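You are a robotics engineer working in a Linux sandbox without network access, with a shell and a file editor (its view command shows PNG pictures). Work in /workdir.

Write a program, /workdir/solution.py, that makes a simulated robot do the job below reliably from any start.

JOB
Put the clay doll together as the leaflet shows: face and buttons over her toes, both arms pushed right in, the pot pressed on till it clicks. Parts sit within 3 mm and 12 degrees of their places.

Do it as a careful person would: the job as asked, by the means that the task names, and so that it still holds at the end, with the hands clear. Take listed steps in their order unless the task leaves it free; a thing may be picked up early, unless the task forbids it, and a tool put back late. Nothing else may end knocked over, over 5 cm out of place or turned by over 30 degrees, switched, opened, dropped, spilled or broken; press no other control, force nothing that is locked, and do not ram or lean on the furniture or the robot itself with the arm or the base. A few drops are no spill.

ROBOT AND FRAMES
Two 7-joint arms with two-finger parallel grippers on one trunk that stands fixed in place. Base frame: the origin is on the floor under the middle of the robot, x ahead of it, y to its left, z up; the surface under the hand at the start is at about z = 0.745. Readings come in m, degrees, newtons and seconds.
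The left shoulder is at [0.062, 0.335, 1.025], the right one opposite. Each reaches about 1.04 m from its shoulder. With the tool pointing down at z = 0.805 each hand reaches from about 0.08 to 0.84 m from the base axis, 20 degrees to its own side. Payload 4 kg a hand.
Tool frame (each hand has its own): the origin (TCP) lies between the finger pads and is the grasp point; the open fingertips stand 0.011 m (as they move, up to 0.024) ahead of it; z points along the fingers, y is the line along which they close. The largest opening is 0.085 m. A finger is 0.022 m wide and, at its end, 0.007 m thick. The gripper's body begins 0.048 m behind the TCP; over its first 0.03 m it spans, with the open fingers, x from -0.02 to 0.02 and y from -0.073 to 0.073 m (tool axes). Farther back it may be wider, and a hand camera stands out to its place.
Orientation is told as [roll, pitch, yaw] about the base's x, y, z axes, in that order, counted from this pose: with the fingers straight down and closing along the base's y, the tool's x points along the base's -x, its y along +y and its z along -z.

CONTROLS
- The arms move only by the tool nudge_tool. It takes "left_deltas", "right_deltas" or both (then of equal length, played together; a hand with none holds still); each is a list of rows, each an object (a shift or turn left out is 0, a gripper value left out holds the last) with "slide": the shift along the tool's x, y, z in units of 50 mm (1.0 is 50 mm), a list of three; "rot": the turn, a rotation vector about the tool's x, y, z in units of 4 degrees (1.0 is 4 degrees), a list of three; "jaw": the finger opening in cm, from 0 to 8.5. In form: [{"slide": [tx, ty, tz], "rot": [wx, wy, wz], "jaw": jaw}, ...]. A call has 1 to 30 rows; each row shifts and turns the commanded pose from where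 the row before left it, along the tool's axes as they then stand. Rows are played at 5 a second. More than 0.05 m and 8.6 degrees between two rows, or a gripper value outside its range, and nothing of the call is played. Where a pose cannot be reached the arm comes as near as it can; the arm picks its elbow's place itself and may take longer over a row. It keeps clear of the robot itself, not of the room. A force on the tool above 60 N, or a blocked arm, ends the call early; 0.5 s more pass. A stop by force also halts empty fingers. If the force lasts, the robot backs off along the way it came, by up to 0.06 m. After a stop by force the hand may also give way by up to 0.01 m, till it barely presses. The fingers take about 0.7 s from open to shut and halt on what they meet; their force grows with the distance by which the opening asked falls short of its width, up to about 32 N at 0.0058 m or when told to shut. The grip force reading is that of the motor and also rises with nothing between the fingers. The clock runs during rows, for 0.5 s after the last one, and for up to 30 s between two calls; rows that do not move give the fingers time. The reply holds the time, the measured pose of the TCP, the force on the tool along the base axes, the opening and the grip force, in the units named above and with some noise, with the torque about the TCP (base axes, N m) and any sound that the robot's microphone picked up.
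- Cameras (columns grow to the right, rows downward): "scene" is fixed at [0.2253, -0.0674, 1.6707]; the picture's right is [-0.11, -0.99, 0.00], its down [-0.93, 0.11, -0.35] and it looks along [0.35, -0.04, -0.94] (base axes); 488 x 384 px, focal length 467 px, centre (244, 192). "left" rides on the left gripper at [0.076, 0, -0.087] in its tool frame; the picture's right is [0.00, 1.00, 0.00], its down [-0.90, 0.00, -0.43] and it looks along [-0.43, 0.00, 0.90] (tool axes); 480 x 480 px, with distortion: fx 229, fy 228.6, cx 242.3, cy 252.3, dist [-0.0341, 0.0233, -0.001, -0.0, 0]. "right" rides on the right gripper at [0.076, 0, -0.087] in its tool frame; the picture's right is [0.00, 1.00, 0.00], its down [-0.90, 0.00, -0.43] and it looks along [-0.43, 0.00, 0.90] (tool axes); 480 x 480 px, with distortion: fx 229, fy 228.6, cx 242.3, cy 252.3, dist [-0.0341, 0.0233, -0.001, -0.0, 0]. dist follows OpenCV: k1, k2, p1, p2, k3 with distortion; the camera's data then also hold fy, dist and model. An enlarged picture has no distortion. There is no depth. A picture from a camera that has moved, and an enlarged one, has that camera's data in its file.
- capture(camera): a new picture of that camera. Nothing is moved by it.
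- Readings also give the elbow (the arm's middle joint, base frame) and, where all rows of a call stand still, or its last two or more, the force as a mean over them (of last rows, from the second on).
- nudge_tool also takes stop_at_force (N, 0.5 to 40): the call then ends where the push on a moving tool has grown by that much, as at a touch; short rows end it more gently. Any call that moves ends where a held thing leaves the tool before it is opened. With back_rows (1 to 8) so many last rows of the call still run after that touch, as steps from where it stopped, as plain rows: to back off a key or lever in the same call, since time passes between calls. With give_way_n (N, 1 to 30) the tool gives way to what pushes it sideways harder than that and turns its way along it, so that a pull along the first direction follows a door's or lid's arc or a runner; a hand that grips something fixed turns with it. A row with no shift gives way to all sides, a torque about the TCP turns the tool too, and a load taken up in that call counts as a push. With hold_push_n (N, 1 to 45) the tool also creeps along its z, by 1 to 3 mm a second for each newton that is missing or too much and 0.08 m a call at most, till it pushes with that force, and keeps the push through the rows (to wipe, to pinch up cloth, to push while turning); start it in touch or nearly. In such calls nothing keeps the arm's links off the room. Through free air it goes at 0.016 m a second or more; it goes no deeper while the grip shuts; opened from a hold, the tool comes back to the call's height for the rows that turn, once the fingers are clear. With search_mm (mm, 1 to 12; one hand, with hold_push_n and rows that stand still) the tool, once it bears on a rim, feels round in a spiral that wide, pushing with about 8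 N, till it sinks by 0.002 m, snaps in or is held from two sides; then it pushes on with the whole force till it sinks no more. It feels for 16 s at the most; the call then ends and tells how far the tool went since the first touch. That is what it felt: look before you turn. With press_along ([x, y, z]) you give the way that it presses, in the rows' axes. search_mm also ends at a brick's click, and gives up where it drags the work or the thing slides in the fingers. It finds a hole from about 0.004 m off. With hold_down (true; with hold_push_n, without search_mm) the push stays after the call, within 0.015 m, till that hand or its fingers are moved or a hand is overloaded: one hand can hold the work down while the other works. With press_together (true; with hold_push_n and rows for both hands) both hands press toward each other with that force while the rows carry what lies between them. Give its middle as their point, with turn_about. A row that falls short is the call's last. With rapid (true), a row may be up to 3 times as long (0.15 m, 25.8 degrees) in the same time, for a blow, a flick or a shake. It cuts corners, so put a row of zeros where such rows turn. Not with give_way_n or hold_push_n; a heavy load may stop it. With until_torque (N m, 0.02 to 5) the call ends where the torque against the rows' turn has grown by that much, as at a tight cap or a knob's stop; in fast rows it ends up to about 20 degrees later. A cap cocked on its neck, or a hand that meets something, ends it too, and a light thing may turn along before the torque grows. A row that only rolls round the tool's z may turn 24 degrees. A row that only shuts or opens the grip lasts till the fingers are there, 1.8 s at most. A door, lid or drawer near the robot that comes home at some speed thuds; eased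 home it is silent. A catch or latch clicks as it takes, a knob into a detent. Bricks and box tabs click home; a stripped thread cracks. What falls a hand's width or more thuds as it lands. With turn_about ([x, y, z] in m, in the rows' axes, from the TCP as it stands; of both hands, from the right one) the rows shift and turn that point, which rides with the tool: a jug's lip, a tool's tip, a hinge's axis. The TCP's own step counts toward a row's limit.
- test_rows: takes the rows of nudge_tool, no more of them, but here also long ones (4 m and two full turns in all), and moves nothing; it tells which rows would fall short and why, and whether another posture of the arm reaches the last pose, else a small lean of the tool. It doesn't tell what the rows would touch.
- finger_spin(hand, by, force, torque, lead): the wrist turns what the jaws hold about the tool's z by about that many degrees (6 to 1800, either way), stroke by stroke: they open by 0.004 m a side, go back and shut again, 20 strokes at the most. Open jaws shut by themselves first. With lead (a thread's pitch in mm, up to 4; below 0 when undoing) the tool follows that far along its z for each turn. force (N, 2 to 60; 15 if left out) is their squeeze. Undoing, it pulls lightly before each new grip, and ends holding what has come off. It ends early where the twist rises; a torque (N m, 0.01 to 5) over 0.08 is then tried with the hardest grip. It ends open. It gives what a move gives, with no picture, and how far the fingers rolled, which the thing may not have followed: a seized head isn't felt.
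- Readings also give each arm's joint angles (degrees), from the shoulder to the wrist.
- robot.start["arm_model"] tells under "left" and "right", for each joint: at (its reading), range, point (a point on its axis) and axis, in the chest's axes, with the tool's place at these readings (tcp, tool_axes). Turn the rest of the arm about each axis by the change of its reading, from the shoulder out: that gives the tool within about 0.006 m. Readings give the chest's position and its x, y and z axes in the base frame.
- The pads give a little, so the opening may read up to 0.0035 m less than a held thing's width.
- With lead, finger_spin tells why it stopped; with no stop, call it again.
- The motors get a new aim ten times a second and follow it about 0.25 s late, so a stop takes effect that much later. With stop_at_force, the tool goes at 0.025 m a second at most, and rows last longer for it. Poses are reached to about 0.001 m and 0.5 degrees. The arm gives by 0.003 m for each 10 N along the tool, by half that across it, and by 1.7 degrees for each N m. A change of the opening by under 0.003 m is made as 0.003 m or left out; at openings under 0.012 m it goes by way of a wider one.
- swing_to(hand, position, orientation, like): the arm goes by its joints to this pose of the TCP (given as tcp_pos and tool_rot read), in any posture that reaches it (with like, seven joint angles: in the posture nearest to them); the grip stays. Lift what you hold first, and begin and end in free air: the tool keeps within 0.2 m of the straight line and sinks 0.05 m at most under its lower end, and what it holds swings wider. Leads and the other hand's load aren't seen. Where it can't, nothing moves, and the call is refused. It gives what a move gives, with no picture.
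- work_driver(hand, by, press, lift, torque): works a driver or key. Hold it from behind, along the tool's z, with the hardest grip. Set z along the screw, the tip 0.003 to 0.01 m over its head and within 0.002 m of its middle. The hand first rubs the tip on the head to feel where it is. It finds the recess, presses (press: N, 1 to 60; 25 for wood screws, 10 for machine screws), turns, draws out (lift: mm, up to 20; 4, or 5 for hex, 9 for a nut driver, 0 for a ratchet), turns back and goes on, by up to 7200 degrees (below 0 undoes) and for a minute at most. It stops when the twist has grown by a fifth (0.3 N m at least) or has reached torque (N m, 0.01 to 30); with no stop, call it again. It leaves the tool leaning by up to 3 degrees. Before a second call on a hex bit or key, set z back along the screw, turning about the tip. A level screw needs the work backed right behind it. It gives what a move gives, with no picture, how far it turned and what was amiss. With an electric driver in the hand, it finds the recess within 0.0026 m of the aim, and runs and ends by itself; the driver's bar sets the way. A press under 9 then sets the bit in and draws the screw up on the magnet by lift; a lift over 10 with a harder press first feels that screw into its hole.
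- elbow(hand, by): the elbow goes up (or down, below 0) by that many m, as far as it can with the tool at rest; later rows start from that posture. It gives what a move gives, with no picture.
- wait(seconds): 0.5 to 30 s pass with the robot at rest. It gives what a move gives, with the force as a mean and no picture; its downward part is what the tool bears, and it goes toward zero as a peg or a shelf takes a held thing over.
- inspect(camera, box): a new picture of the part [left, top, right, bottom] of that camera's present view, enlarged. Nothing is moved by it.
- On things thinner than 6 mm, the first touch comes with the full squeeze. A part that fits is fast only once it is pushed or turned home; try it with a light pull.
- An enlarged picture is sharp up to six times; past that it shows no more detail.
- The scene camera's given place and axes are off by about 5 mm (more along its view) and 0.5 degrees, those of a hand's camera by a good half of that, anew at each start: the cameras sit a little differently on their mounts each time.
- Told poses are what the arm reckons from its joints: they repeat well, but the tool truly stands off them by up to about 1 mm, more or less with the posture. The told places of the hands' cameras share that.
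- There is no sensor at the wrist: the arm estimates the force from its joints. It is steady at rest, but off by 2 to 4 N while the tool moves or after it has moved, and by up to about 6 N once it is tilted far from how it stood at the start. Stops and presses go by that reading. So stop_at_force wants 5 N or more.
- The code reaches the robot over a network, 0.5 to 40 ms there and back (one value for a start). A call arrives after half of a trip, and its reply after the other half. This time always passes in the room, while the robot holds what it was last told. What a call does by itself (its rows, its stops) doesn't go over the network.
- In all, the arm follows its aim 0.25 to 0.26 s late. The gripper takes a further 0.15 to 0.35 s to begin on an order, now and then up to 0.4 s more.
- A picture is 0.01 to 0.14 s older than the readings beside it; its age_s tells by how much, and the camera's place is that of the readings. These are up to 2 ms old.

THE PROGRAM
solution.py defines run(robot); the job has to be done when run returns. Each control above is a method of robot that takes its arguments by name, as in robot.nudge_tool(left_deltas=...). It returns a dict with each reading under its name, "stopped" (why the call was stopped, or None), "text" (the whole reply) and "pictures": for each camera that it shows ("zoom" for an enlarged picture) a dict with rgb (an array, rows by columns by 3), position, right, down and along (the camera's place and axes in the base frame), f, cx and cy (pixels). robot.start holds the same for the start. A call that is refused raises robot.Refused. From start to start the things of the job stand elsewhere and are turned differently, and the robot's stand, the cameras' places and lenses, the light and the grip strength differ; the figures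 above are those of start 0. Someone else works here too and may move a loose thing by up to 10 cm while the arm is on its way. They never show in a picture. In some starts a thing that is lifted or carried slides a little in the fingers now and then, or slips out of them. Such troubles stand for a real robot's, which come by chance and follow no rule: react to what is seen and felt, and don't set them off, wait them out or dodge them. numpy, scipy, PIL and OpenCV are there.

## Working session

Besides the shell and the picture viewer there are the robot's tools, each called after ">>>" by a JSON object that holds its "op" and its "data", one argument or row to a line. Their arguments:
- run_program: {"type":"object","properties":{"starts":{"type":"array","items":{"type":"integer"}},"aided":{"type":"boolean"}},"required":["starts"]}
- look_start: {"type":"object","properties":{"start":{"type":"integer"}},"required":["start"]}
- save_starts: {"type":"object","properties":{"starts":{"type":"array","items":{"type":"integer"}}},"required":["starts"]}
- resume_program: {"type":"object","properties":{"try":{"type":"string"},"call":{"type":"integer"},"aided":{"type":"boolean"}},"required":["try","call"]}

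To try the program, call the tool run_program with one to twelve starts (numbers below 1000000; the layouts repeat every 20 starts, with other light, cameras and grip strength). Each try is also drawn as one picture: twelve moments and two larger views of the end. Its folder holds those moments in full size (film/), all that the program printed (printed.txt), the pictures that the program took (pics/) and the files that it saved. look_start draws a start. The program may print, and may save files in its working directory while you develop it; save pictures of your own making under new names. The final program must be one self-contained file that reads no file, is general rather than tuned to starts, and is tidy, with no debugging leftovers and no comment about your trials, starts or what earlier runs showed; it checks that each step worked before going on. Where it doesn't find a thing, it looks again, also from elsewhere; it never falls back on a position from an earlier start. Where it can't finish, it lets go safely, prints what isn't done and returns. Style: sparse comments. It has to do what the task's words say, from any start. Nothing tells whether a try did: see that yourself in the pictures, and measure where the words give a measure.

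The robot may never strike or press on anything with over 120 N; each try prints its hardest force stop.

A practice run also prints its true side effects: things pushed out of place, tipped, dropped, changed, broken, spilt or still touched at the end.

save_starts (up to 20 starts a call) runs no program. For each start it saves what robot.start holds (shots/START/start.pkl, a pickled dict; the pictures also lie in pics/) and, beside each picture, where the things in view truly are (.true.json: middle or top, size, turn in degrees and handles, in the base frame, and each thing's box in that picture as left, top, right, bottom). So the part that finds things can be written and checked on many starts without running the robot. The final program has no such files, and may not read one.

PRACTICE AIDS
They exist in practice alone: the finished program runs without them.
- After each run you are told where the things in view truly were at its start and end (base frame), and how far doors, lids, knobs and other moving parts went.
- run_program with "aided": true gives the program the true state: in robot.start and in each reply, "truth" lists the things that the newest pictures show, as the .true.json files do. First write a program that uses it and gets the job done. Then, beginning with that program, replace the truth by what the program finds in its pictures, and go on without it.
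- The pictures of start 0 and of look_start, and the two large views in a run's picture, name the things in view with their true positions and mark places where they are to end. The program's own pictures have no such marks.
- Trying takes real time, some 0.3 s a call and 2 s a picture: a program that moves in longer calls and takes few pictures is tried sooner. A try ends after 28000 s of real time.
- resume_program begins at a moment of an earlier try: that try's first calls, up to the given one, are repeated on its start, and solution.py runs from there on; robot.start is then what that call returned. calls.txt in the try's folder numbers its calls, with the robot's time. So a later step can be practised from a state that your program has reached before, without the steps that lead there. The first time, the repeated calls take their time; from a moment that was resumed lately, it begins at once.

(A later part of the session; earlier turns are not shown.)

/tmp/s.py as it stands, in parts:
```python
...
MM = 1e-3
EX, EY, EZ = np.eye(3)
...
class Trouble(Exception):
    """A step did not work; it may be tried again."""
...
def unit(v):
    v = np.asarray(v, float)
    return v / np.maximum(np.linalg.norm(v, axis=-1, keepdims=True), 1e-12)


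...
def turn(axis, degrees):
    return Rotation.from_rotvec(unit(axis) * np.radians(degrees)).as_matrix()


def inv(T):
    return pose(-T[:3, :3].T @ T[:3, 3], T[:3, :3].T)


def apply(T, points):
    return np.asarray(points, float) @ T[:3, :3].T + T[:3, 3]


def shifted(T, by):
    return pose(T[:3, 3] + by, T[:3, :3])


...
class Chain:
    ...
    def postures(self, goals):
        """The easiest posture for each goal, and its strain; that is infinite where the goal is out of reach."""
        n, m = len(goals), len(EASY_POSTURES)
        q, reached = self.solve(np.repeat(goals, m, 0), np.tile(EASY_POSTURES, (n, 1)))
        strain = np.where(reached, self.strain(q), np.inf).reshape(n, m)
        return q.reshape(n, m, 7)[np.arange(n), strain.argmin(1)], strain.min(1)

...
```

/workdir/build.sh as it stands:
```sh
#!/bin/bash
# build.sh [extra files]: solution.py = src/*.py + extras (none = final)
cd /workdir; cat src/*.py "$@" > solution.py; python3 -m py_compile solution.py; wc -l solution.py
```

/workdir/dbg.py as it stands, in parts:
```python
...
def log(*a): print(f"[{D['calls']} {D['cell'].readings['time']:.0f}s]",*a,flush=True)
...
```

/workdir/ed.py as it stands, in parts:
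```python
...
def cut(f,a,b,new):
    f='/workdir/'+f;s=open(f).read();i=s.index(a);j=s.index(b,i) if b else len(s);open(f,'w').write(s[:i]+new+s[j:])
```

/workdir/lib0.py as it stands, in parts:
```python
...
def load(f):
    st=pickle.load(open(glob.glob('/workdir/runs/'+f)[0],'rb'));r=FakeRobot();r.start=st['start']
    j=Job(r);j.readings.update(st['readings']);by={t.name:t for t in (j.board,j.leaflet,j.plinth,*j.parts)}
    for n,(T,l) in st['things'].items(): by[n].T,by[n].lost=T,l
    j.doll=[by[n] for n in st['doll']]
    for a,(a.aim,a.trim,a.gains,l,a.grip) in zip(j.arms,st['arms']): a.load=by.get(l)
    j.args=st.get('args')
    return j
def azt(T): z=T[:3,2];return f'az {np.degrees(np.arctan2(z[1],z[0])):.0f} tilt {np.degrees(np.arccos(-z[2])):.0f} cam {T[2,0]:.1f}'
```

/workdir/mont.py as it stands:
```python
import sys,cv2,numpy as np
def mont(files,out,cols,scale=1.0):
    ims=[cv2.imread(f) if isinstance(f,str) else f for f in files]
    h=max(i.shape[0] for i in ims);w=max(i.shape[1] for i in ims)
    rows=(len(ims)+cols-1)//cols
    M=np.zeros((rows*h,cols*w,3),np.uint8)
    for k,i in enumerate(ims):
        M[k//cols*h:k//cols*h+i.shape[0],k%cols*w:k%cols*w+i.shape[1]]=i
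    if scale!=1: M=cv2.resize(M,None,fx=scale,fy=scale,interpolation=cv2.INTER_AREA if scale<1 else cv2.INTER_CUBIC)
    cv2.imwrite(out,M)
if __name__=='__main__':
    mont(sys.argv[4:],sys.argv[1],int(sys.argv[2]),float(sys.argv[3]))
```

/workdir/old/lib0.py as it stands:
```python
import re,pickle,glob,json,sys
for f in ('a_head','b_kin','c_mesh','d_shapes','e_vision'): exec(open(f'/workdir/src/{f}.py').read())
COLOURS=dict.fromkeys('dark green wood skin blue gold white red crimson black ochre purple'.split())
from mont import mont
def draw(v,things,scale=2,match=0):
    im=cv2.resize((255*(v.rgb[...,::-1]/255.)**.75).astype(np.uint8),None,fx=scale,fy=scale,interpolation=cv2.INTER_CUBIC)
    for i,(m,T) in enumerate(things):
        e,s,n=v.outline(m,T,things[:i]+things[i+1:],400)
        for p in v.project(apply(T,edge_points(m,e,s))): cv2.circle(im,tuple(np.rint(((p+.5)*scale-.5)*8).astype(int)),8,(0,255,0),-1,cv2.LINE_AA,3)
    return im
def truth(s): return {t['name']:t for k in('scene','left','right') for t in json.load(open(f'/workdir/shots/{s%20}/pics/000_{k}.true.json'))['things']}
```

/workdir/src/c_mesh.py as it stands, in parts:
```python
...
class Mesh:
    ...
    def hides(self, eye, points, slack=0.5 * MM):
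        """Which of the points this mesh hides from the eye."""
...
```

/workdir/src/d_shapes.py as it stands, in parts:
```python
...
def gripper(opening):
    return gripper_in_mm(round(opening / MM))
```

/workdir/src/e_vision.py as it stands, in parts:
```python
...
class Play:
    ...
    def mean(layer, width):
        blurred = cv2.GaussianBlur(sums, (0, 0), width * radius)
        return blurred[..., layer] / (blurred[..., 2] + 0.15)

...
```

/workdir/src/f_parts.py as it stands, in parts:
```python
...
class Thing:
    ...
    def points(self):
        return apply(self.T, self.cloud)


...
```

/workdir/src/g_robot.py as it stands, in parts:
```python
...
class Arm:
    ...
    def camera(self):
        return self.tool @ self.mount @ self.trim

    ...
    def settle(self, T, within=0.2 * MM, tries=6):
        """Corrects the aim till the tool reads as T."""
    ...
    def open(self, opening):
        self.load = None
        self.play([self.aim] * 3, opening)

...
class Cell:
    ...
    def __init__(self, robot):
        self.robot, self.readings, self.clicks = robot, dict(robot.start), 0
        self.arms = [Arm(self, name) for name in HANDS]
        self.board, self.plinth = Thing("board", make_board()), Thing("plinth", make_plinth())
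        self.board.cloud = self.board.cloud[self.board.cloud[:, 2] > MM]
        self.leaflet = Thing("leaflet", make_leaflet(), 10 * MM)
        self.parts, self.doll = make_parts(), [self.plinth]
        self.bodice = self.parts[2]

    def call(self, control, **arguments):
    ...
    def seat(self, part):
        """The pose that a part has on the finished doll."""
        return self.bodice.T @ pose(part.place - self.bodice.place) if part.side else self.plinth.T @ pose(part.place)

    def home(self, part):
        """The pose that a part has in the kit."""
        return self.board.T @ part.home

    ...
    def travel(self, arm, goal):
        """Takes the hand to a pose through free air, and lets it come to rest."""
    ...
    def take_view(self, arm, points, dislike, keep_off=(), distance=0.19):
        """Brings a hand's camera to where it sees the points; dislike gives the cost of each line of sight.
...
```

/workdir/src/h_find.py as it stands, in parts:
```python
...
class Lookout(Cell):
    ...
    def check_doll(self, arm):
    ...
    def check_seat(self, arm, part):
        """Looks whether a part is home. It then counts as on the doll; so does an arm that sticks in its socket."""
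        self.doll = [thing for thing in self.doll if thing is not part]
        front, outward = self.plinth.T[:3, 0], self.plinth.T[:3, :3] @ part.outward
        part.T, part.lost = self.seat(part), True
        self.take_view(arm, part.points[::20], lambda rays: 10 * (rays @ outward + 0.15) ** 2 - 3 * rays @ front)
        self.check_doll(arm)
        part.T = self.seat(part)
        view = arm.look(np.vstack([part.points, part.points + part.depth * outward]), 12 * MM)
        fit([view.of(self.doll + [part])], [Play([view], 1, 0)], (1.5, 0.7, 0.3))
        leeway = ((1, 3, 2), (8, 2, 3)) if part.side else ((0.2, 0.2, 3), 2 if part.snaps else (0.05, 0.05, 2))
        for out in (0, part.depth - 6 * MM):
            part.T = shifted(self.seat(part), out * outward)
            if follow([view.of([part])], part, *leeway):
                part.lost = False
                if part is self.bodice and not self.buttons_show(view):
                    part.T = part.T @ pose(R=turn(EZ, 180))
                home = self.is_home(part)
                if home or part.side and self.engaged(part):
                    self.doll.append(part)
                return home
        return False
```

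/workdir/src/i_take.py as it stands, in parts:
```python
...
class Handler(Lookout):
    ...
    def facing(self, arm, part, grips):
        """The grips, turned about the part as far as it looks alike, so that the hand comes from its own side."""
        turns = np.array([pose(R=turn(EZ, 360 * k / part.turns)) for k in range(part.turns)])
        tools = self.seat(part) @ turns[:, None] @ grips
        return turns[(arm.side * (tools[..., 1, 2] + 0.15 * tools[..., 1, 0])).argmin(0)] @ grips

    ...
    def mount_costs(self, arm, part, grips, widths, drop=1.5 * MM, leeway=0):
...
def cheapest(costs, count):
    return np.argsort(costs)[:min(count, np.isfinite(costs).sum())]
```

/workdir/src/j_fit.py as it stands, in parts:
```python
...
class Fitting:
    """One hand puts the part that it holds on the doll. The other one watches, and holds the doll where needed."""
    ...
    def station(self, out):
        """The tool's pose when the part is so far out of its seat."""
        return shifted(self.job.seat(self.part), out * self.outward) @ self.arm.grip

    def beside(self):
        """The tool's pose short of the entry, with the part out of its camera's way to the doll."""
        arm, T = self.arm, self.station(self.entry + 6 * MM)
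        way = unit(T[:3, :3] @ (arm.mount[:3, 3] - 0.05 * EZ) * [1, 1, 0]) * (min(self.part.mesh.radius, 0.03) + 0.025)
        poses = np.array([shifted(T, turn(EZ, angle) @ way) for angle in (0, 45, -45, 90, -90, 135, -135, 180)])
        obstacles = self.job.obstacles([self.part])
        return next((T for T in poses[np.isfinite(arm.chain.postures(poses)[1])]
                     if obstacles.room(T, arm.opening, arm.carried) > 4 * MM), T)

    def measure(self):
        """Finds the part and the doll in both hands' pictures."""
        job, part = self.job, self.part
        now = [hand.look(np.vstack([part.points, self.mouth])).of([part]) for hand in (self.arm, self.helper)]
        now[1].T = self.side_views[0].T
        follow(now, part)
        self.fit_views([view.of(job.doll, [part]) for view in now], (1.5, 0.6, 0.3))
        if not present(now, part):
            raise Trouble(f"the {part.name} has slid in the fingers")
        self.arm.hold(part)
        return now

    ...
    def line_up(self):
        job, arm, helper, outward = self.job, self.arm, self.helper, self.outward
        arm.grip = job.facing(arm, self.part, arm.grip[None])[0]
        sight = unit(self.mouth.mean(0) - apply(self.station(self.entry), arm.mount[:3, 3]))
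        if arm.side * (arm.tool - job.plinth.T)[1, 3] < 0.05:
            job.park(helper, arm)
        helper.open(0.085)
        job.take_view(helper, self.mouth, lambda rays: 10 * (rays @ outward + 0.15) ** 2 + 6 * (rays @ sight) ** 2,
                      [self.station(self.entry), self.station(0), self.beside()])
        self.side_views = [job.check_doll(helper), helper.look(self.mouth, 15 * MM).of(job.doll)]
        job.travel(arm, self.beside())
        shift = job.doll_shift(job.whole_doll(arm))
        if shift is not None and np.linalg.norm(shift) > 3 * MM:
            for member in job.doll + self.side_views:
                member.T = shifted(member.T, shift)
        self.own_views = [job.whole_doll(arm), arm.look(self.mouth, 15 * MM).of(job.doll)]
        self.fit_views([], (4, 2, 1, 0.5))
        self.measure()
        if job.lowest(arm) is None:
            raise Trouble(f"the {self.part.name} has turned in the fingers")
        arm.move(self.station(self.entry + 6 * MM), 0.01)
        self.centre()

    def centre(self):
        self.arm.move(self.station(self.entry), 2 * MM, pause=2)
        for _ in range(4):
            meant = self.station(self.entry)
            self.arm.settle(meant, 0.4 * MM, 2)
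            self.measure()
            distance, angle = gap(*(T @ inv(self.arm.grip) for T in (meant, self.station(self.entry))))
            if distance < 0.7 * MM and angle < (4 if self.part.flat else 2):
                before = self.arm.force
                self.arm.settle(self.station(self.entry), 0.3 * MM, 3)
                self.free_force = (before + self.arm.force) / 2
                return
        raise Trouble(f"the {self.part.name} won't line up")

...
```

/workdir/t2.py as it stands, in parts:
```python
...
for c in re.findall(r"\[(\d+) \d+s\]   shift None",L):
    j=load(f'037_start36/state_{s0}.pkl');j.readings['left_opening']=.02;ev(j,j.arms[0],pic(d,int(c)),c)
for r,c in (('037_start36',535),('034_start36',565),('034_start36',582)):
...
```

View /tmp/a.png

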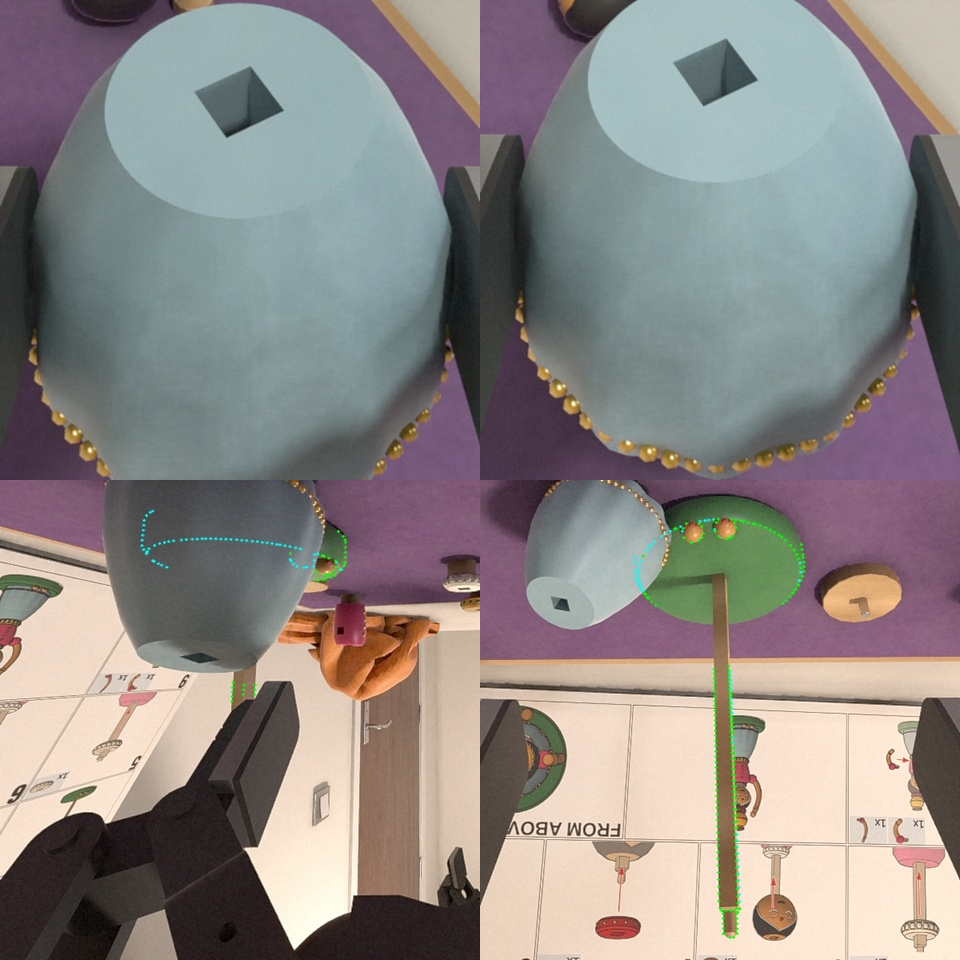

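```bash
cd /workdir
for d in runs/037_start* runs/038_start*; do echo "$(basename $d): $(grep -E 'GRASP|shift' $d/log.txt | sed -E 's/.*GRASP ([a-z]+) .*tilt ([0-9]+).*/|\1 \2/; s/.*shift None/NONE/; s/.*shift.*/ok/' | tr '\n' ' ')"; done; cat lib0.py; cat src/e_vision.py
```

```text
037_start36: |skirt 48 ok |belt 48 ok |bodice 36 ok |necklace 60 ok |head 7 |head 65 ok |pad 36 ok |pot 12 ok |raised 34 ok ok |lowered 42 ok ok NONE NONE NONE NONE 
037_start61: |skirt 48 ok |belt 48 ok |bodice 48 ok |necklace 36 ok |head 28 |head 40 ok |pad 48 ok |pot 12 ok |raised 34 ok ok |lowered 50 ok ok ok ok 
037_start64: |skirt 48 ok |belt 48 ok |bodice 48 ok |necklace 48 ok |head 12 ok |pad 36 ok |pot 24 ok |raised 34 ok ok |lowered 50 ok ok ok ok 
037_start65: |skirt 48 ok |belt 48 ok |bodice 48 ok |necklace 36 ok |head 24 ok |pad 48 ok |pot 36 |pot 24 ok |raised 34 ok ok |lowered 50 ok ok ok ok 
037_start66: |skirt 48 ok |belt 48 ok |bodice 48 ok |necklace 48 ok |head 24 ok |pad 36 ok |pot 36 |pot 24 ok |raised 34 ok ok |lowered 50 ok ok ok ok 
037_start68: |skirt 48 ok |belt 36 ok |bodice 48 ok |necklace 36 ok |head 9 ok |pad 36 ok |pot 24 ok |raised 34 ok ok |lowered 42 ok ok ok ok 
037_start69: |skirt 48 ok |belt 48 ok |bodice 48 ok |necklace 36 ok |head 12 ok |pad 48 ok |pot 24 ok |raised 26 ok ok |lowered 50 ok ok ok ok 
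038_start36: |skirt 48 |skirt 31 |skirt 62 NONE NONE 
038_start71: |skirt 48 ok |belt 48 ok |bodice 48 ok |necklace 36 ok |head 13 ok |pad 48 ok |pot 24 ok |raised 34 ok ok |lowered 50 ok ok ok ok 
038_start72: |skirt 48 ok |belt 48 ok |bodice 48 ok |necklace 36 ok |head 12 ok |pad 48 ok |pot 0 |pot 12 ok |raised 34 ok ok |lowered 50 ok ok ok ok 
038_start73: |skirt 48 ok |belt 48 ok |bodice 48 ok |necklace 36 ok |head 24 ok |pad 36 ok |pot 12 ok |raised 34 ok ok |lowered 42 ok ok ok ok 
038_start74: |skirt 48 ok |belt 48 ok |bodice 48 ok |necklace 48 ok |head 12 ok |pad 36 ok |pot 24 ok |raised 34 ok ok |lowered 50 ok ok ok ok 
038_start75: |skirt 48 ok |belt 48 ok |bodice 48 ok |necklace 36 ok |head 25 ok |pad 36 ok |pot 24 ok |raised 26 ok ok |lowered 50 ok ok ok ok 
038_start77: |skirt 48 ok |belt 48 ok |bodice 48 ok |necklace 36 ok |head 7 ok |pad 48 ok |pot 24 ok |raised 34 ok ok |lowered 50 ok ok ok ok 
038_start78: |skirt 48 ok |belt 48 ok |bodice 36 ok |necklace 48 ok |head 22 |head 32 ok |pad 36 ok |pot 12 ok |raised 34 ok ok |lowered 42 ok ok ok ok 
import re,pickle,glob,json,sys,time
for f in sorted(glob.glob('/workdir/src/*.py')): exec(compile(open(f).read(),f,'exec'))
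from mont import mont
np.set_printoptions(precision=2,suppress=True,linewidth=200)
def draw(v,scale=1):
    im=cv2.resize((255*(v.rgb[...,::-1]/255.)**.75).astype(np.uint8),None,fx=scale,fy=scale,interpolation=cv2.INTER_CUBIC)
    for g in v.groups:
      for t in g:
        P=v.outline(t)[0];ok=v.support(t)
        for p,o in zip(v.project(P),ok): cv2.circle(im,tuple(np.rint(((p+.5)*scale-.5)*8).astype(int)),7,(0,255,0) if o else (255,255,0),-1,cv2.LINE_AA,3)
    return im
def truth(s): return {t['name']:t for k in('scene','left','right') for t in json.load(open(f'/workdir/shots/{s%20}/pics/000_{k}.true.json'))['things']}
class FakeRobot:
    class Refused(Exception): pass
def load(f):
    st=pickle.load(open(glob.glob('/workdir/runs/'+f)[0],'rb'));r=FakeRobot();r.start=st['start']
    j=Job(r);j.readings.update(st['readings']);by={t.name:t for t in (j.board,j.leaflet,j.plinth,*j.parts)}
    for n,(T,l) in st['things'].items(): by[n].T,by[n].lost=T,l
    j.doll=[by[n] for n in st['doll']]
    for a,(a.aim,a.trim,a.gains,l,a.grip) in zip(j.arms,st['arms']): a.load=by.get(l)
    j.args=st.get('args')
    return j
def azt(T): z=T[:3,2];return f'az {np.degrees(np.arctan2(z[1],z[0])):.0f} tilt {np.degrees(np.arccos(-z[2])):.0f} cam {T[2,0]:.1f}'

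# ---------------------------------------------------------------- vision

def camera_pose(picture):
    axes = np.stack([picture["right"], picture["down"], picture["along"]], 1)
    return pose(picture["position"], Rotation.from_matrix(axes).as_matrix())


def lookup(image, xy):
    """Interpolated values of an image at points (..., 2); 0 outside of it."""
    flat = np.asarray(xy, np.float32).reshape(-1, 2)
    padded = np.resize(flat, (-(-len(flat) // 1024), 1024, 2))
    values = cv2.remap(image, padded, None, cv2.INTER_LINEAR).reshape(padded.size // 2, -1)[:len(flat)]
    return values.reshape(xy.shape[:-1] + image.shape[2:])


def likeness(rgb):
    """For each known colour, how like it the pixels are: from -1 to 1."""
    r, g, b = np.moveaxis(np.float32(rgb) + 3, -1, 0)
    chroma, brightness = 3 * (r - g + 1j * (g - b)) / (r + g + b), np.maximum(np.maximum(r, g), b) / 255
    maps = np.empty((len(COLOURS), *r.shape), np.float32)
    for k, (first, last, width, (low, high)) in enumerate(COLOURS.values()):
        way = complex(*last) - complex(*first)
        d = (chroma - complex(*first)) / way
        like = np.exp(-0.5 * np.minimum(np.abs(d - d.real.clip(0, 1)) * abs(way) / width, 6) ** 2)
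        lit = (0.5 + 8 * np.minimum(brightness - low, high - brightness)).clip(0, 1)
        maps[k] = 2.2 * lit * like / (like + 0.1) - 1
    return maps


class View:
    """An undistorted picture with its camera's pose."""

    def __init__(self, picture, T, gains=1, screens=()):
        self.T, self.gains, self.screens = T, gains, list(screens)
        self.f, self.c = picture["f"], np.array([picture["cx"], picture["cy"]]) - 0.5
        self.rgb = np.ascontiguousarray(picture["rgb"], np.uint8)
        if picture.get("dist") is not None:
            K = np.array([[self.f, 0, self.c[0]], [0, self.f, self.c[1]], [0, 0, 1]])
            lens = K * [1, picture["fy"] / self.f, 1]
            self.rgb = cv2.undistort(self.rgb, lens, np.array(picture["dist"], float), None, K)
        self.size = np.array(self.rgb.shape[1::-1])
        self.groups = []

    def reduced(self, by):
        rgb = cv2.resize(self.rgb, None, fx=1 / by, fy=1 / by, interpolation=cv2.INTER_AREA)
        cx, cy = (self.c + 0.5) / by
        return View({"rgb": rgb, "f": self.f / by, "cx": cx, "cy": cy}, self.T, self.gains, self.screens)

    def of(self, *groups):
        """Sets what is to be fitted in this view: lists of things that are matched together."""
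        self.groups = [list(group) for group in groups]
        return self

    @cached_property
    def grain(self):
        tone = np.sqrt(cv2.GaussianBlur(self.rgb.astype(np.float32), (0, 0), 1.0) + 6)
        gx, gy = cv2.Scharr(tone, -1, 1, 0) / 32, cv2.Scharr(tone, -1, 0, 1) / 32
        return np.dstack([(gx * gx - gy * gy).sum(2), 2 * (gx * gy).sum(2)])

    @cached_property
    def likeness(self):
        return likeness(cv2.GaussianBlur(self.rgb, (0, 0), 0.8) * self.gains)

    def project(self, points):
        p = (points - self.T[:3, 3]) @ self.T[:3, :3]
        return self.f * p[..., :2] / np.maximum(p[..., 2:], 1e-3) + self.c

    def inside(self, pixels, border=4):
        return ((pixels > border) & (pixels < self.size - 1 - border)).all(-1)

    def hidden(self, points):
        """Which points are hidden: by the fitted things as they stand now, by all else as it stood at the time."""
        fitted = [thing for group in self.groups for thing in group]
        hidden = np.zeros(len(points), bool)
        for thing, T in [*((thing, thing.T) for thing in fitted), *(s for s in self.screens if s[0] not in fitted)]:
            back = inv(T)
            hidden[~hidden] = thing.mesh.hides(apply(back, self.T[:3, 3]), apply(back, points[~hidden]))
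        return hidden

    def unexplained(self, sought):
        """1 where the picture shows nothing known but the bare board or table, else 0."""
        mask = np.ones(self.rgb.shape[:2], np.uint8)
        for thing, T in self.screens:
            if thing is not sought:
                mesh = thing.mesh
                corners = apply(T, mesh.vertices)[mesh.quads[mesh.colours != list(COLOURS).index("purple")]]
                ahead = ((corners - self.T[:3, 3]) @ self.T[:3, 2] > 0.02).all(1)
                for quad in np.rint(self.project(corners[ahead])).astype(np.int32):
                    cv2.fillConvexPoly(mask, quad, 0)
        return cv2.erode(mask, None).astype(np.float32)

    def edginess(self, pixels, normals):
        """How steeply the picture changes along the normals, and not across them."""
        g = lookup(self.grain, pixels)
        nx, ny = normals[..., 0], normals[..., 1]
        along = g[..., 0] * (nx * nx - ny * ny) + g[..., 1] * 2 * nx * ny
        return np.sqrt(np.maximum(0, 3 * along - 2 * np.hypot(g[..., 0], g[..., 1])))

    def outline(self, thing, count=320):
        """Visible points on a thing's outlines and creases, and their normals in the picture."""
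        mesh, T = thing.mesh, thing.T
        eye = apply(inv(T), self.T[:3, 3])
        facing = (((eye - mesh.middles) * mesh.normals).sum(1) > 0)[mesh.flanks]
        edges = np.flatnonzero((facing[:, 0] != facing[:, 1]) | (mesh.sharp & facing[:, 0]))
        ends = self.project(apply(T, mesh.vertices))[mesh.edges[edges]]
        lengths = np.minimum(np.linalg.norm(ends[:, 1] - ends[:, 0], axis=1), 3000)
        marks = np.arange(1, lengths.sum(), 2.5)
        k = np.searchsorted(np.cumsum(lengths), marks).clip(0, len(lengths) - 1)
        share = (1 - (np.cumsum(lengths)[k] - marks) / lengths[k])[:, None]
        corners = mesh.vertices[mesh.edges[edges[k]]]
        points = apply(T, corners[:, 0] * (1 - share) + corners[:, 1] * share)
        keep = np.flatnonzero(self.inside(self.project(points)))
        keep = keep[::max(1, len(keep) // count)]
        k, points = k[keep], points[keep]
        normals = unit(ends[k, 1] - ends[k, 0])[:, ::-1] * [-1, 1] * np.where(facing[edges[k], :1], 1, -1)
        seen = ~self.hidden(points + 0.08 * MM * normals @ self.T[:3, :2].T)
        return points[seen], normals[seen]

    def match(self, pixels, normals, reach):
        """Where an outline lies in the picture: first shifted as a whole, then point by point."""
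        if reach > 3:
            steps = np.linspace(-reach, reach, 2 * int(min(reach / 1.4, 22)) + 1)
            shifts = np.stack(np.meshgrid(steps, steps), -1).reshape(-1, 1, 2)
            e = self.edginess(pixels[::2] + shifts, normals[::2])
            score = (e / (e + 0.15)).mean(1) * (1 - 0.15 * (shifts[:, 0] ** 2).sum(1) / reach ** 2)
            pixels = pixels + shifts[score.argmax()]
        width = np.clip(reach / 2, 1.2, 4)
        offsets = np.arange(-20, 21) * 0.4
        line = pixels[:, None] + offsets[:, None] * normals[:, None]
        along = normals[:, None, ::-1] * [-1, 1]
        e = sum(self.edginess(line + t * along, normals[:, None]) for t in (-1.5, 0, 1.5)) / 3
        before, middle, after = e[:, :-2], e[:, 1:-1], e[:, 2:]
        strength = ((middle >= before) & (middle > after)) * middle ** 2 / (middle ** 2 + 0.1 ** 2)
        best = np.arange(len(e)), (strength * np.exp(-0.5 * (offsets[1:-1] / width) ** 2)).argmax(1)
        fine = 0.2 * (before[best] - after[best]) / np.minimum(before[best] + after[best] - 2 * middle[best], -1e-9)
        offset = offsets[1:-1][best[1]] + fine.clip(-0.2, 0.2)
        return pixels + offset[:, None] * normals, strength[best] * (np.abs(offset) < 2.5 * width)

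    def support(self, thing):
        """For each visible point of a thing's outline, whether the picture has an edge there."""
        points, normals = self.outline(thing)
        if len(points) < 10:
            return np.zeros(0, bool)
        pixels = self.project(points)
        found, strength = self.match(pixels, normals, 3)
        allowed = 0.8 + 0.1 * MM * self.f / np.linalg.norm(points - self.T[:3, 3], axis=1)
        return (np.linalg.norm(found - pixels, axis=1) < allowed) & (strength > 0.4)


def agreement(views, *things):
    """The share of the things' outlines that the pictures bear out."""
    support = np.concatenate([view.support(thing) for view in views for thing in things])
    return support.sum() / max(len(support), 30)


def colouring(views, thing):
    """The share of a thing's visible surface that has its colour in the pictures."""
    points, colours, _, _ = thing.mesh.looks
    points, right = apply(thing.T, points + thing.mesh.centre), []
    for view in views:
        pixels = view.project(points)
        seen = view.inside(pixels) & ~view.hidden(points)
        column, row = np.rint(pixels[seen]).astype(int).T
        like = likeness(cv2.GaussianBlur(view.rgb, (0, 0), 0.8)[row, column] * view.gains)
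        right.extend(like[colours[seen], np.arange(len(row))] > -0.5)
    return np.sum(right) / max(len(right), 10)


def present(views, thing):
    edges = agreement(views, thing)
    return edges > 0.35 and edges + 0.5 * colouring(views, thing) > 0.65


class Play:
    """How far some things or views may shift (mm) and turn (degrees) together: in a frame, or each in its own."""

    def __init__(self, members, mm, degrees, frame=None):
        self.members, self.frame = list(members), frame
        self.spread = np.concatenate([np.ones(3) * mm * MM, np.radians(np.ones(3) * degrees)]) + 1e-7

    def slopes(self, member, points, gradients):
        if member not in self.members:
            return np.zeros((len(points), 6))
        F = member.T if self.frame is None else self.frame
        return np.hstack([gradients @ F[:3, :3], np.cross(points - F[:3, 3], gradients) @ F[:3, :3]])

    def move(self, step):
        for member in self.members:
            F = member.T if self.frame is None else self.frame
            T = F @ twist(step) @ inv(F) @ member.T
            member.T = pose(T[:3, 3], Rotation.from_matrix(T[:3, :3]).as_matrix())


def misfits(view, group, plays, reach):
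    """For points of a group's outline: how the plays move them, their distance from an edge, its weight and noise."""
    outlines = [view.outline(thing) for thing in group]
    points, normals = (np.vstack(pieces) for pieces in zip(*outlines))
    if len(points) < 15:
        return None
    pixels = view.project(points)
    scale = (points - view.T[:3, 3]) @ view.T[:3, 2] / view.f
    found, strength = view.match(pixels, normals, reach / np.median(scale))
    gradients = np.column_stack([normals, -((pixels - view.c) * normals).sum(1) / view.f]) @ view.T[:3, :3].T
    cuts = np.cumsum([len(outline[0]) for outline in outlines])[:-1]
    pieces = list(zip(group, np.split(points, cuts), np.split(gradients, cuts)))
    slopes = [np.vstack([play.slopes(*piece) for piece in pieces]) - play.slopes(view, points, gradients)
              for play in plays]
    return np.hstack(slopes), ((pixels - found) * normals).sum(1) * scale, strength, np.hypot(0.6 * scale, 0.06 * MM)


def fit(views, plays, reaches=(3, 1.5, 0.7, 0.3)):
    """Moves things and views within their plays till the outlines lie on edges; reaches (mm) say how far to look."""
    stiffness = np.concatenate([play.spread for play in plays]) ** -2.0
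    moved = np.zeros(len(stiffness))
    for reach in np.array(reaches) * MM:
        rows = [row for view in views for group in view.groups if (row := misfits(view, group, plays, reach))]
        if not rows:
            return
        J, errors, strength, noise = (np.concatenate(column) for column in zip(*rows))
        step = np.zeros(len(moved))
        for k in range(7):
            width = np.maximum(noise, reach * 0.55 ** k)
            weights = 0.12 * strength / (width ** 2 + (errors + J @ step) ** 2) * np.sqrt(width / noise)
            step = -np.linalg.solve(J.T @ (J * weights[:, None]) + np.diag(stiffness),
                                    J.T @ (errors * weights) + stiffness * moved)
        moved += step
        for play, part in zip(plays, step.reshape(-1, 6)):
            play.move(part)


def follow(views, thing, mm=3, degrees=8):
    """Refits a thing that may have moved a little: ever wider, then from guesses. False if it is gone."""
    start, results, rng = thing.T, [], np.random.default_rng(0)
    small = [view.reduced(2).of([thing]) for view in views]
    for k, reaches in enumerate([(), (3, 2, 1), (8, 4, 2, 1.5, 1)] + [(3, 2, 1)] * 25):
        thing.T = start if k < 3 else best_of(results)
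        play = Play([thing], mm, degrees, pose(thing.centre))
        play.move(0.6 * play.spread * rng.normal(size=6) * (k >= 3))
        fit(small, [play], reaches)
        fit(views, [Play([thing], np.divide(mm, 2), np.divide(degrees, 2), pose(thing.centre))], (1, 0.5, 0.3))
        results.append((agreement(views, thing) - 0.012 * min(k, 4), thing.T))
        if results[-1][0] > 0.78:
            break
    thing.T = best_of(results)
    return present(views, thing)


def colour_scores(mesh, view, maps, R, centres):
    """For many poses of a mesh (axes and centre): the area that shows the right colour, less that which doesn't."""
    points, colours, sides, shown = mesh.looks
    toward = np.einsum("ni,nij->nj", unit(view.T[:3, 3] - centres), R)
    blend = np.maximum(0, toward @ sides.T - 0.93)
    pixels = view.project(points @ R.transpose(0, 2, 1) + centres[:, None])
    column, row = np.rint(pixels).astype(int).clip(0, view.size - 1).transpose(2, 0, 1)
    return ((blend / blend.sum(1, keepdims=True)) @ shown * maps[colours, row, column]).sum(1) / shown.sum(1).mean()


def likely_poses(thing, views, centre, count, upright=False):
    """Distinct poses near a place in which a thing's colours suit the pictures, with their scores."""
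    rng, axes = np.random.default_rng(0), EZ if upright else np.ones(3)
    maps = [np.minimum(view.likeness, 1.2 * view.unexplained(thing) - 0.2) for view in views]

    def scores(R, centres):
        return sum(colour_scores(thing.mesh, *pair, R, centres) for pair in zip(views, maps)) / len(views)

    for scatter, kept in ((8 * MM, 15), (0.7 * MM, 45)):
        R = Rotation.from_quat(rng.normal(size=(2000, 4)) * [*axes, 1]).as_matrix()
        centres = centre + scatter * rng.normal(size=(2000, 3))
        best = np.argsort(-scores(R, centres))[:kept]
        for size in 0.85 ** np.arange(12):
            steps = size * rng.normal(size=(kept * 16, 6)) * (np.arange(kept * 16) % 16 > 0)[:, None]
            R = Rotation.from_rotvec(0.2 * axes * steps[:, 3:]).as_matrix() @ np.repeat(R[best], 16, 0)
            centres = np.repeat(centres[best], 16, 0) + (MM + scatter / 4) * steps[:, :3]
            score = scores(R, centres)
            best = score.reshape(kept, 16).argmax(1) + 16 * np.arange(kept)
        centre = centres[score.argmax()]
    found = []
    for k in best[np.argsort(-score[best])]:
        T = pose(centres[k] - R[k] @ thing.mesh.centre, R[k])
        if all(gap(T, other)[1] > 14 for other, _ in found):
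            found.append((T, score[k]))
    return found[:count]


def best_of(results):
    return max(results, key=lambda result: result[0])[1]


def recognise(thing, views, centre):
    """Sets a thing's pose from two close views of a place."""
    views = [view.of([thing]) for view in views]
    small = [view.reduced(2).of([thing]) for view in views]
    results = []
    for thing.T, colours in likely_poses(thing, small, centre, 8) + likely_poses(thing, small, centre, 4, upright=True):
        fit(small, [Play([thing], 5, 30, pose(thing.centre))], (2, 1.5, 1, 1))
        fit(views, [Play([thing], 3, 10, pose(thing.centre))], (0.8, 0.5))
        results.append((agreement(views, thing) + 0.7 * colours, thing.T))
    thing.T = best_of(results)
    fit(views, [Play([thing], 3, 10, pose(thing.centre)), Play(views[1:], 0.5, 0)], (1.5, 0.5, 0.3))
    T, results = thing.T, []
    for angle in range(0, 90, 5) if thing.turns == 4 else [0]:
        thing.T = T @ pose(R=turn(EZ, angle))
        fit(views, [Play([thing], 2, 5, pose(thing.centre))], (0.5, 0.3))
        results.append((agreement(views, thing), thing.T))
    thing.T = best_of(results)


def table_grid(spacing):
    x, y = np.meshgrid(np.arange(0.12, 1, spacing), np.arange(-0.7, 0.7, spacing), indexing="ij")
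    return np.stack([x, y, 0 * x], -1)


def sightings(thing, views, board):
    """Places where a patch of the thing's size shows its colours, the likeliest first."""
    mesh, spacing = thing.mesh, 2.5 * MM
    _, colours, _, shown = mesh.looks
    shares = np.bincount(colours, shown.sum(0), len(COLOURS)) / shown.sum()
    radius = np.sqrt(shown.sum(1).mean() / np.pi) / spacing
    grid = table_grid(spacing) + (TABLE + BOARD[2] / 2 + min(np.ptp(mesh.vertices, axis=0).min() / 2, 15 * MM)) * EZ
    sums = 0
    for view in views:
        like = view.likeness[shares > 0.15].max(0).clip(0, 1)
        busy = (np.linalg.norm(view.grain, axis=2) > 0.1).astype(np.float32)
        layers = np.dstack([like, busy, np.ones_like(like)]) * view.unexplained(thing)[..., None]
        sums += lookup(layers, view.project(grid))

    def mean(layer, width):
        blurred = cv2.GaussianBlur(sums, (0, 0), width * radius)
        return blurred[..., layer] / (blurred[..., 2] + 0.15)

    score = (mean(0, 0.5) - 1.4 * mean(0, 2)) * np.minimum(1, 8 * mean(1, 0.8))
    wide = np.ones((int(3 * radius),) * 2, np.uint8)
    too_large = cv2.morphologyEx((mean(0, 0.3) > 0.25).astype(np.uint8), cv2.MORPH_OPEN, wide)
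    score *= 1 - 0.7 * cv2.dilate(too_large, wide)
    off_board = np.maximum(0, np.abs(apply(inv(board.T), grid)) - BOARD)[..., :2]
    score *= (score > 0.03) / (1 + (off_board ** 2).sum(2) / 0.08 ** 2)
    places = []
    while len(places) < 3 and score.max() > 0:
        places.append(grid.reshape(-1, 3)[score.argmax()])
        score[np.linalg.norm(grid - places[-1], axis=2) < mesh.radius + 15 * MM] = 0
    return places
```

```bash
cd /workdir; cat > t.py <<'E'
exec(open('lib0.py').read())
j=load('038_start36/state_189.pkl');arm=j.arms[0];f=Fitting(j,arm)
def table(f):
    arm=f.arm
    T=f.station(f.entry+6*MM);print(f.part.name,azt(T))
    way = unit(T[:3, :3] @ (arm.mount[:3, 3] - 0.05 * EZ) * [1, 1, 0]) * (min(f.part.mesh.radius, 0.03) + 0.025)
    for far in (1,1.5,2):
        o=[]
        for a in (0, 45, -45, 90, -90, 135, -135, 180):
            P=shifted(T,turn(EZ,a)@way*far);m=apply(inv(P),f.mouth);eye=arm.mount[:3,3]
            h=f.part.mesh.hides(apply(arm.grip,eye),apply(arm.grip,m));g=gripper(arm.opening).mesh.hides(eye,m)
            o.append(f'{h.mean():.2f}/{(h|g).mean():.2f}')
        print(far,*o)
table(f)
j=load('038_start71/state_7*.pkl') if glob.glob('runs/038_start71/state_7?.pkl') else load('038_start71/state_*.pkl')
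for part in j.parts:
    arm=j.arms[0 if part.side>=0 else 1]
    grips,widths,risks=part.grips
    j.doll=[j.plinth]+j.parts[:j.parts.index(part)]
    for p in j.parts: p.T=j.seat(p) if p in j.doll else j.home(p)
    c=j.mount_costs(arm,part,grips,widths)+risks
    o=[]
    for k in cheapest(c,200)[::20]:
        arm.load=part;arm.grip=j.facing(arm,part,grips[k][None])[0];j.readings[arm.name+'_opening']=widths[k];f=Fitting(j,arm)
        P=f.beside();m=apply(inv(P),f.mouth);eye=arm.mount[:3,3]
        h=f.part.mesh.hides(apply(arm.grip,eye),apply(arm.grip,m));g=gripper(arm.opening).mesh.hides(eye,m)
        o.append(f"t{np.degrees(np.arccos(-P[2,2])):.0f}c{P[2,0]:.1f}:{h.mean():.2f}/{(h|g).mean():.2f}")
    print(part.name,*o)
E
./py t.py
```

```text
skirt az -120 tilt 65 cam 0.9
1 1.00/1.00 0.30/0.55 0.30/0.60 0.00/0.95 0.00/0.95 0.00/1.00 0.00/1.00 0.00/1.00
1.5 0.30/0.30 0.00/0.00 0.00/0.00 0.00/0.70 0.00/0.75 0.00/1.00 0.00/1.00 0.00/1.00
2 0.00/0.00 0.00/0.00 0.00/0.00 0.00/0.40 0.00/0.35 0.00/1.00 0.00/1.00 0.00/1.00
skirt t60c0.9:0.85/0.85
belt t48c0.7:0.00/0.00 t36c0.6:0.00/0.00 t36c0.6:0.00/0.00 t24c0.4:0.00/0.00 t72c1.0:0.30/0.30 t24c0.4:0.00/0.00 t24c0.4:0.00/0.00 t36c0.6:0.00/0.00 t36c0.6:0.00/0.00 t24c-0.4:1.00/1.00
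bodice t48c0.7:0.00/0.00 t24c-0.4:1.00/1.00 t72c-1.0:0.00/0.00
necklace t60c0.9:0.00/0.00 t72c1.0:0.20/0.20 t48c0.7:0.00/0.00 t24c0.4:0.00/0.00 t24c0.4:0.00/0.00 t24c0.4:0.00/0.00 t72c1.0:0.15/0.15 t12c0.2:0.00/0.00 t12c0.2:0.05/0.05 t12c0.2:0.00/0.00
head t36c0.6:0.00/0.00 t36c0.6:0.00/0.00 t0c-0.0:0.15/1.00 t36c0.6:0.00/0.00 t0c0.0:1.00/1.00 t36c0.6:0.00/0.00 t51c0.7:0.40/0.45 t23c0.2:0.70/0.95 t12c-0.2:1.00/1.00 t36c-0.6:0.65/0.65
pad t48c0.7:0.00/0.00 t36c0.6:0.00/0.00 t72c1.0:0.20/0.20 t24c0.4:0.00/0.00 t24c0.4:0.00/0.00 t72c1.0:0.15/0.15 t12c0.2:0.05/0.05 t12c0.2:0.00/0.00 t12c0.2:0.00/0.00 t12c0.2:0.05/0.05
pot t36c0.6:0.00/0.00 t36c0.6:0.00/0.00 t48c0.7:0.00/0.00 t60c0.9:0.25/0.25 t24c0.4:0.00/0.00 t72c1.0:0.70/0.70 t12c0.2:0.40/0.40 t12c0.2:0.40/0.40 t48c0.7:0.00/0.00 t36c0.6:0.00/0.00
raised arm t56c0.8:0.00/0.00 t56c0.8:0.00/0.00 t40c0.6:0.00/0.00 t24c0.4:0.00/0.00 t73c0.9:0.60/0.60 t72c-1.0:0.00/0.00 t48c-0.7:0.70/1.00 t40c-0.6:0.60/0.90 t37c-0.5:0.00/0.65 t16c0.3:0.00/0.00
lowered arm t40c0.6:0.00/0.00 t56c0.8:0.00/0.00 t35c0.5:0.00/0.00 t31c-0.4:0.00/0.50 t28c-0.4:0.00/0.40 t66c-0.8:0.60/0.65 t58c-0.6:0.60/1.00 t74c0.6:0.00/0.00 t44c0.4:0.00/0.00
```

```bash
cd /workdir; cat ed.py; cat > e.py <<'E'
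from ed import *
cut('j_fit','    def beside(self):','    def measure(self):','''    def beside(self):
        """The tool's pose short of the entry, with the part out of its camera's way to the doll."""
        def hidden(tool):
            mouth = apply(inv(tool), self.mouth)
            by_part = self.part.mesh.hides(apply(arm.grip, eye), apply(arm.grip, mouth))
            off_picture = unit(mouth - eye) @ arm.mount[:3, 2] < 0.72
            return max(0.3, np.mean(by_part | off_picture | gripper(arm.opening).mesh.hides(eye, mouth)))

        def room(tool):
            return obstacles.room(tool, arm.opening, arm.carried)

        arm, obstacles = self.arm, self.job.obstacles([self.part])
        T, eye = self.station(self.entry + 6 * MM), arm.mount[:3, 3]
        way = unit(T[:3, :3] @ (eye - 0.05 * EZ) * [1, 1, 0]) * (min(self.part.mesh.radius, 0.03) + 0.025)
        poses = np.array([shifted(T, far * turn(EZ, angle) @ way)
                          for angle in (0, 45, -45, 90, -90, 135, -135, 180) for far in (1, 1.5)])
        return min((tool for tool in poses[np.isfinite(arm.chain.postures(poses)[1])]
                    if room(tool) > 4 * MM and room((tool + T) / 2) > MM), key=hidden, default=T)

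''')
E
grep -n "def cut" -A8 ed.py
```

```text
def sub(f,a,b):
    f='/workdir/'+f;s=open(f).read();assert s.count(a)==1,(f,a,s.count(a));open(f,'w').write(s.replace(a,b))
def cut(f,a,b,new):
    f='/workdir/'+f;s=open(f).read();i=s.index(a);j=s.index(b,i) if b else len(s);open(f,'w').write(s[:i]+new+s[j:])
3:def cut(f,a,b,new):
4-    f='/workdir/'+f;s=open(f).read();i=s.index(a);j=s.index(b,i) if b else len(s);open(f,'w').write(s[:i]+new+s[j:])
```

```bash
cd /workdir; cp -r src /tmp/src_038; sed -i "s#cut('j_fit'#cut('src/j_fit.py'#" e.py; cat >> e.py <<'E'
J='src/j_fit.py'
sub(J,'''        helper.open(0.085)
        job.take_view(helper, self.mouth, lambda rays: 10 * (rays @ outward + 0.15) ** 2 + 6 * (rays @ sight) ** 2,
                      [self.station(self.entry), self.station(0), self.beside()])
''','''        helper.open(0.085)
        beside = self.beside()
        job.take_view(helper, self.mouth, lambda rays: 10 * (rays @ outward + 0.15) ** 2 + 6 * (rays @ sight) ** 2,
                      [self.station(self.entry), self.station(0), beside])
        beside = inv(job.plinth.T) @ beside
''')
sub(J,"job.travel(arm, self.beside())","job.travel(arm, job.plinth.T @ beside)")
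sub(J,'''            self.arm.settle(meant, 0.4 * MM, 2)
            self.measure()
''','''            self.arm.settle(meant, 0.4 * MM, 2)
            if self.push > 10:
                raise Trouble(f"the {self.part.name} meets the doll too soon")
            self.measure()
''')
H='src/h_find.py'
sub(H,'''        self.take_view(arm, part.points[::20], lambda rays: 10 * (rays @ outward + 0.15) ** 2 - 3 * rays @ front)
        self.check_doll(arm)
''','''        self.take_view(arm, part.points[::20], lambda rays: 10 * (rays @ outward + 0.15) ** 2 - 3 * rays @ front
                       + sum(6 * (rays @ sight > 0.85) for sight in self.failed_sights))
        self.failed_sights.append(unit(part.centre - arm.camera[:3, 3]))
        self.check_doll(arm)
        self.failed_sights.clear()
''')
sub('src/g_robot.py',"        self.bodice = self.parts[2]\n","        self.bodice, self.failed_sights = self.parts[2], []\n")
E
./py e.py && ./py t.py
```

```text
skirt az -120 tilt 65 cam 0.9
1 1.00/1.00 0.30/0.55 0.30/0.60 0.00/0.95 0.00/0.95 0.00/1.00 0.00/1.00 0.00/1.00
1.5 0.30/0.30 0.00/0.00 0.00/0.00 0.00/0.70 0.00/0.75 0.00/1.00 0.00/1.00 0.00/1.00
2 0.00/0.00 0.00/0.00 0.00/0.00 0.00/0.40 0.00/0.35 0.00/1.00 0.00/1.00 0.00/1.00
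skirt t60c0.9:0.00/0.00
belt t48c0.7:0.00/0.00 t36c0.6:0.00/0.00 t36c0.6:0.00/0.00 t24c0.4:0.00/0.00 t72c1.0:0.30/0.30 t24c0.4:0.00/0.00 t24c0.4:0.00/0.00 t36c0.6:0.00/0.00 t36c0.6:0.00/0.00 t24c-0.4:0.00/0.00
bodice t48c0.7:0.00/0.00 t24c-0.4:0.00/0.20 t72c-1.0:0.00/0.00
necklace t60c0.9:0.00/0.00 t72c1.0:0.20/0.20 t48c0.7:0.00/0.00 t24c0.4:0.00/0.00 t24c0.4:0.00/0.00 t24c0.4:0.00/0.00 t72c1.0:0.15/0.15 t12c0.2:0.00/0.00 t12c0.2:0.05/0.05 t12c0.2:0.00/0.00
head t36c0.6:0.00/0.00 t36c0.6:0.00/0.00 t0c-0.0:0.00/0.00 t36c0.6:0.00/0.00 t0c0.0:0.25/0.25 t36c0.6:0.00/0.00 t51c0.7:0.00/0.00 t23c0.2:0.30/0.30 t12c-0.2:0.00/0.00 t36c-0.6:0.00/0.15
pad t48c0.7:0.00/0.00 t36c0.6:0.00/0.00 t72c1.0:0.20/0.20 t24c0.4:0.00/0.00 t24c0.4:0.00/0.00 t72c1.0:0.15/0.15 t12c0.2:0.05/0.05 t12c0.2:0.00/0.00 t12c0.2:0.00/0.00 t12c0.2:0.05/0.05
pot t36c0.6:0.00/0.00 t36c0.6:0.00/0.00 t48c0.7:0.00/0.00 t60c0.9:0.25/0.25 t24c0.4:0.00/0.00 t72c1.0:0.20/0.20 t12c0.2:0.00/0.00 t12c0.2:0.00/0.00 t48c0.7:0.00/0.00 t36c0.6:0.00/0.00
raised arm t56c0.8:0.00/0.00 t56c0.8:0.00/0.00 t40c0.6:0.00/0.00 t24c0.4:0.00/0.00 t73c0.9:0.00/0.00 t72c-1.0:0.00/0.00 t48c-0.7:0.00/0.15 t40c-0.6:0.00/0.15 t37c-0.5:0.00/0.00 t16c0.3:0.00/0.00
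lowered arm t40c0.6:0.00/0.00 t56c0.8:0.00/0.00 t35c0.5:0.00/0.00 t31c-0.4:0.00/0.00 t28c-0.4:0.00/0.35 t66c-0.8:0.00/0.00 t58c-0.6:0.00/0.00 t74c0.6:0.00/0.00 t44c0.4:0.00/0.00
```

```bash
cd /workdir; sed -i "s/in zip(j.arms,st\['arms'\]): a.load=by.get(l)$/in zip(j.arms,st['arms']): a.load=by.get(l);a.free_force=a.force;a.rest_beyond(0.27+a.side*j.board.T[1,3])/" dbg.py lib0.py; grep -c rest_beyond dbg.py lib0.py
cat > t2.py <<'E'
import re,glob,numpy as np
o=[]
for f in glob.glob('runs/03[3-8]_*/log.txt'):
    sh=None
    for l in open(f):
        m=re.search(r'GRASP (\w+)',l)
        if m: name=m[1]
        m=re.search(r'shut \S+ \[(.*)\]',l)
        if m: sh=np.array(m[1].split(),float)
        m=re.search(r' out .* F \[(.*?)\]',l)
        if m and sh is not None:
            d=np.array(m[1].split(),float)-sh;o.append((round({'raised':d[1],'lowered':-d[1]}.get(name,d[2]),1),name,f));sh=None
o.sort();print(len(o),o[-8:])
E
./py t2.py; ./build.sh dbg.py
```

```text
dbg.py:1
lib0.py:1
2206 solution.pyTraceback (most recent call last):
  File "/workdir/t2.py", line 9, in <module>
    if m: sh=np.array(m[1].split(),float)
             ~~~~~~~~^^^^^^^^^^^^^^^^^^^^
ValueError: could not convert string to float: '849.8]'
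```

>>> {"op": "resume_program", "data": {
  "try": "038_start36",
  "call": 189,
  "aided": true
}}

```text
start 36: the program ran to its end; ended at 1146 s after 453 calls; force stops 0; side effects: none; picture: runs/039_start36/film.png
truly, at the start (base frame, m): doll skirt middle [0.528, -0.01, 0.788], turned -90.0 degrees; doll belt middle [0.423, 0.07, 0.767], turned -90.0 degrees; doll bodice middle [0.528, 0.07, 0.779], turned -90.0 degrees; doll necklace middle [0.423, -0.01, 0.766], turned -90.0 degrees; doll head middle [0.444, -0.269, 0.773], turned -127.0 degrees; head pad middle [0.423, -0.34, 0.766], turned -90.0 degrees; raised arm middle [0.528, -0.314, 0.83], turned -90.0 degrees; lowered arm middle [0.52, -0.353, 0.789], turned -90.0 degrees; doll pot middle [0.592, -0.244, 0.767], turned -46.0 degrees; doll plinth middle [0.478, -0.135, 0.835], turned -90.0 degrees; doll board middle [0.478, -0.135, 0.778], turned -90.0 degrees; doll leaflet middle [0.749, -0.099, 0.878], turned -96.0 degrees; orange t-shirt middle [0.621, 0.304, 0.777], its own corners (two of the hem, then the upper outer ends) [[0.542, 0.3, 0.746], [0.614, 0.308, 0.746], [0.67, 0.206, 0.746], [0.566, 0.381, 0.746]], the middle of its top edge [0.705, 0.282, 0.75], 20% lying open
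truly, at the end (base frame, m): doll skirt middle [0.474, -0.137, 0.794], turned -88.0 degrees; doll belt middle [0.474, -0.137, 0.823], turned -88.0 degrees; doll bodice middle [0.474, -0.137, 0.843], turned -88.0 degrees; doll necklace middle [0.473, -0.137, 0.862], turned 2.0 degrees; doll head middle [0.546, -0.075, 0.774], turned -152.0 degrees; head pad middle [0.423, -0.34, 0.766], turned -90.0 degrees; raised arm middle [0.528, -0.314, 0.83], turned -90.0 degrees; lowered arm middle [0.52, -0.354, 0.789], turned -90.0 degrees; doll pot middle [0.592, -0.244, 0.767], turned -46.0 degrees; orange t-shirt middle [0.621, 0.304, 0.777], its own corners (two of the hem, then the upper outer ends) [[0.542, 0.3, 0.746], [0.614, 0.308, 0.746], [0.67, 0.206, 0.746], [0.566, 0.381, 0.746]], the middle of its top edge [0.705, 0.282, 0.75], 20% lying open; doll plinth middle [0.474, -0.137, 0.835], turned -88.0 degrees; doll board middle [0.478, -0.135, 0.778], turned -90.0 degrees
restored /workdir/runs/038_start36/state_189.pkl | the head isn't where it was. | the head isn't where it was. | the head isn't where it was. | the head isn't where it was. | the head isn't where it was. | the head isn't where it was. | the head isn't where it was. | the head isn't where it was. | the head isn't where it was. | Not done: head, pad, pot, raised arm, lowered arm (the head isn't wher 1236s cpu 147s 164MB
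```

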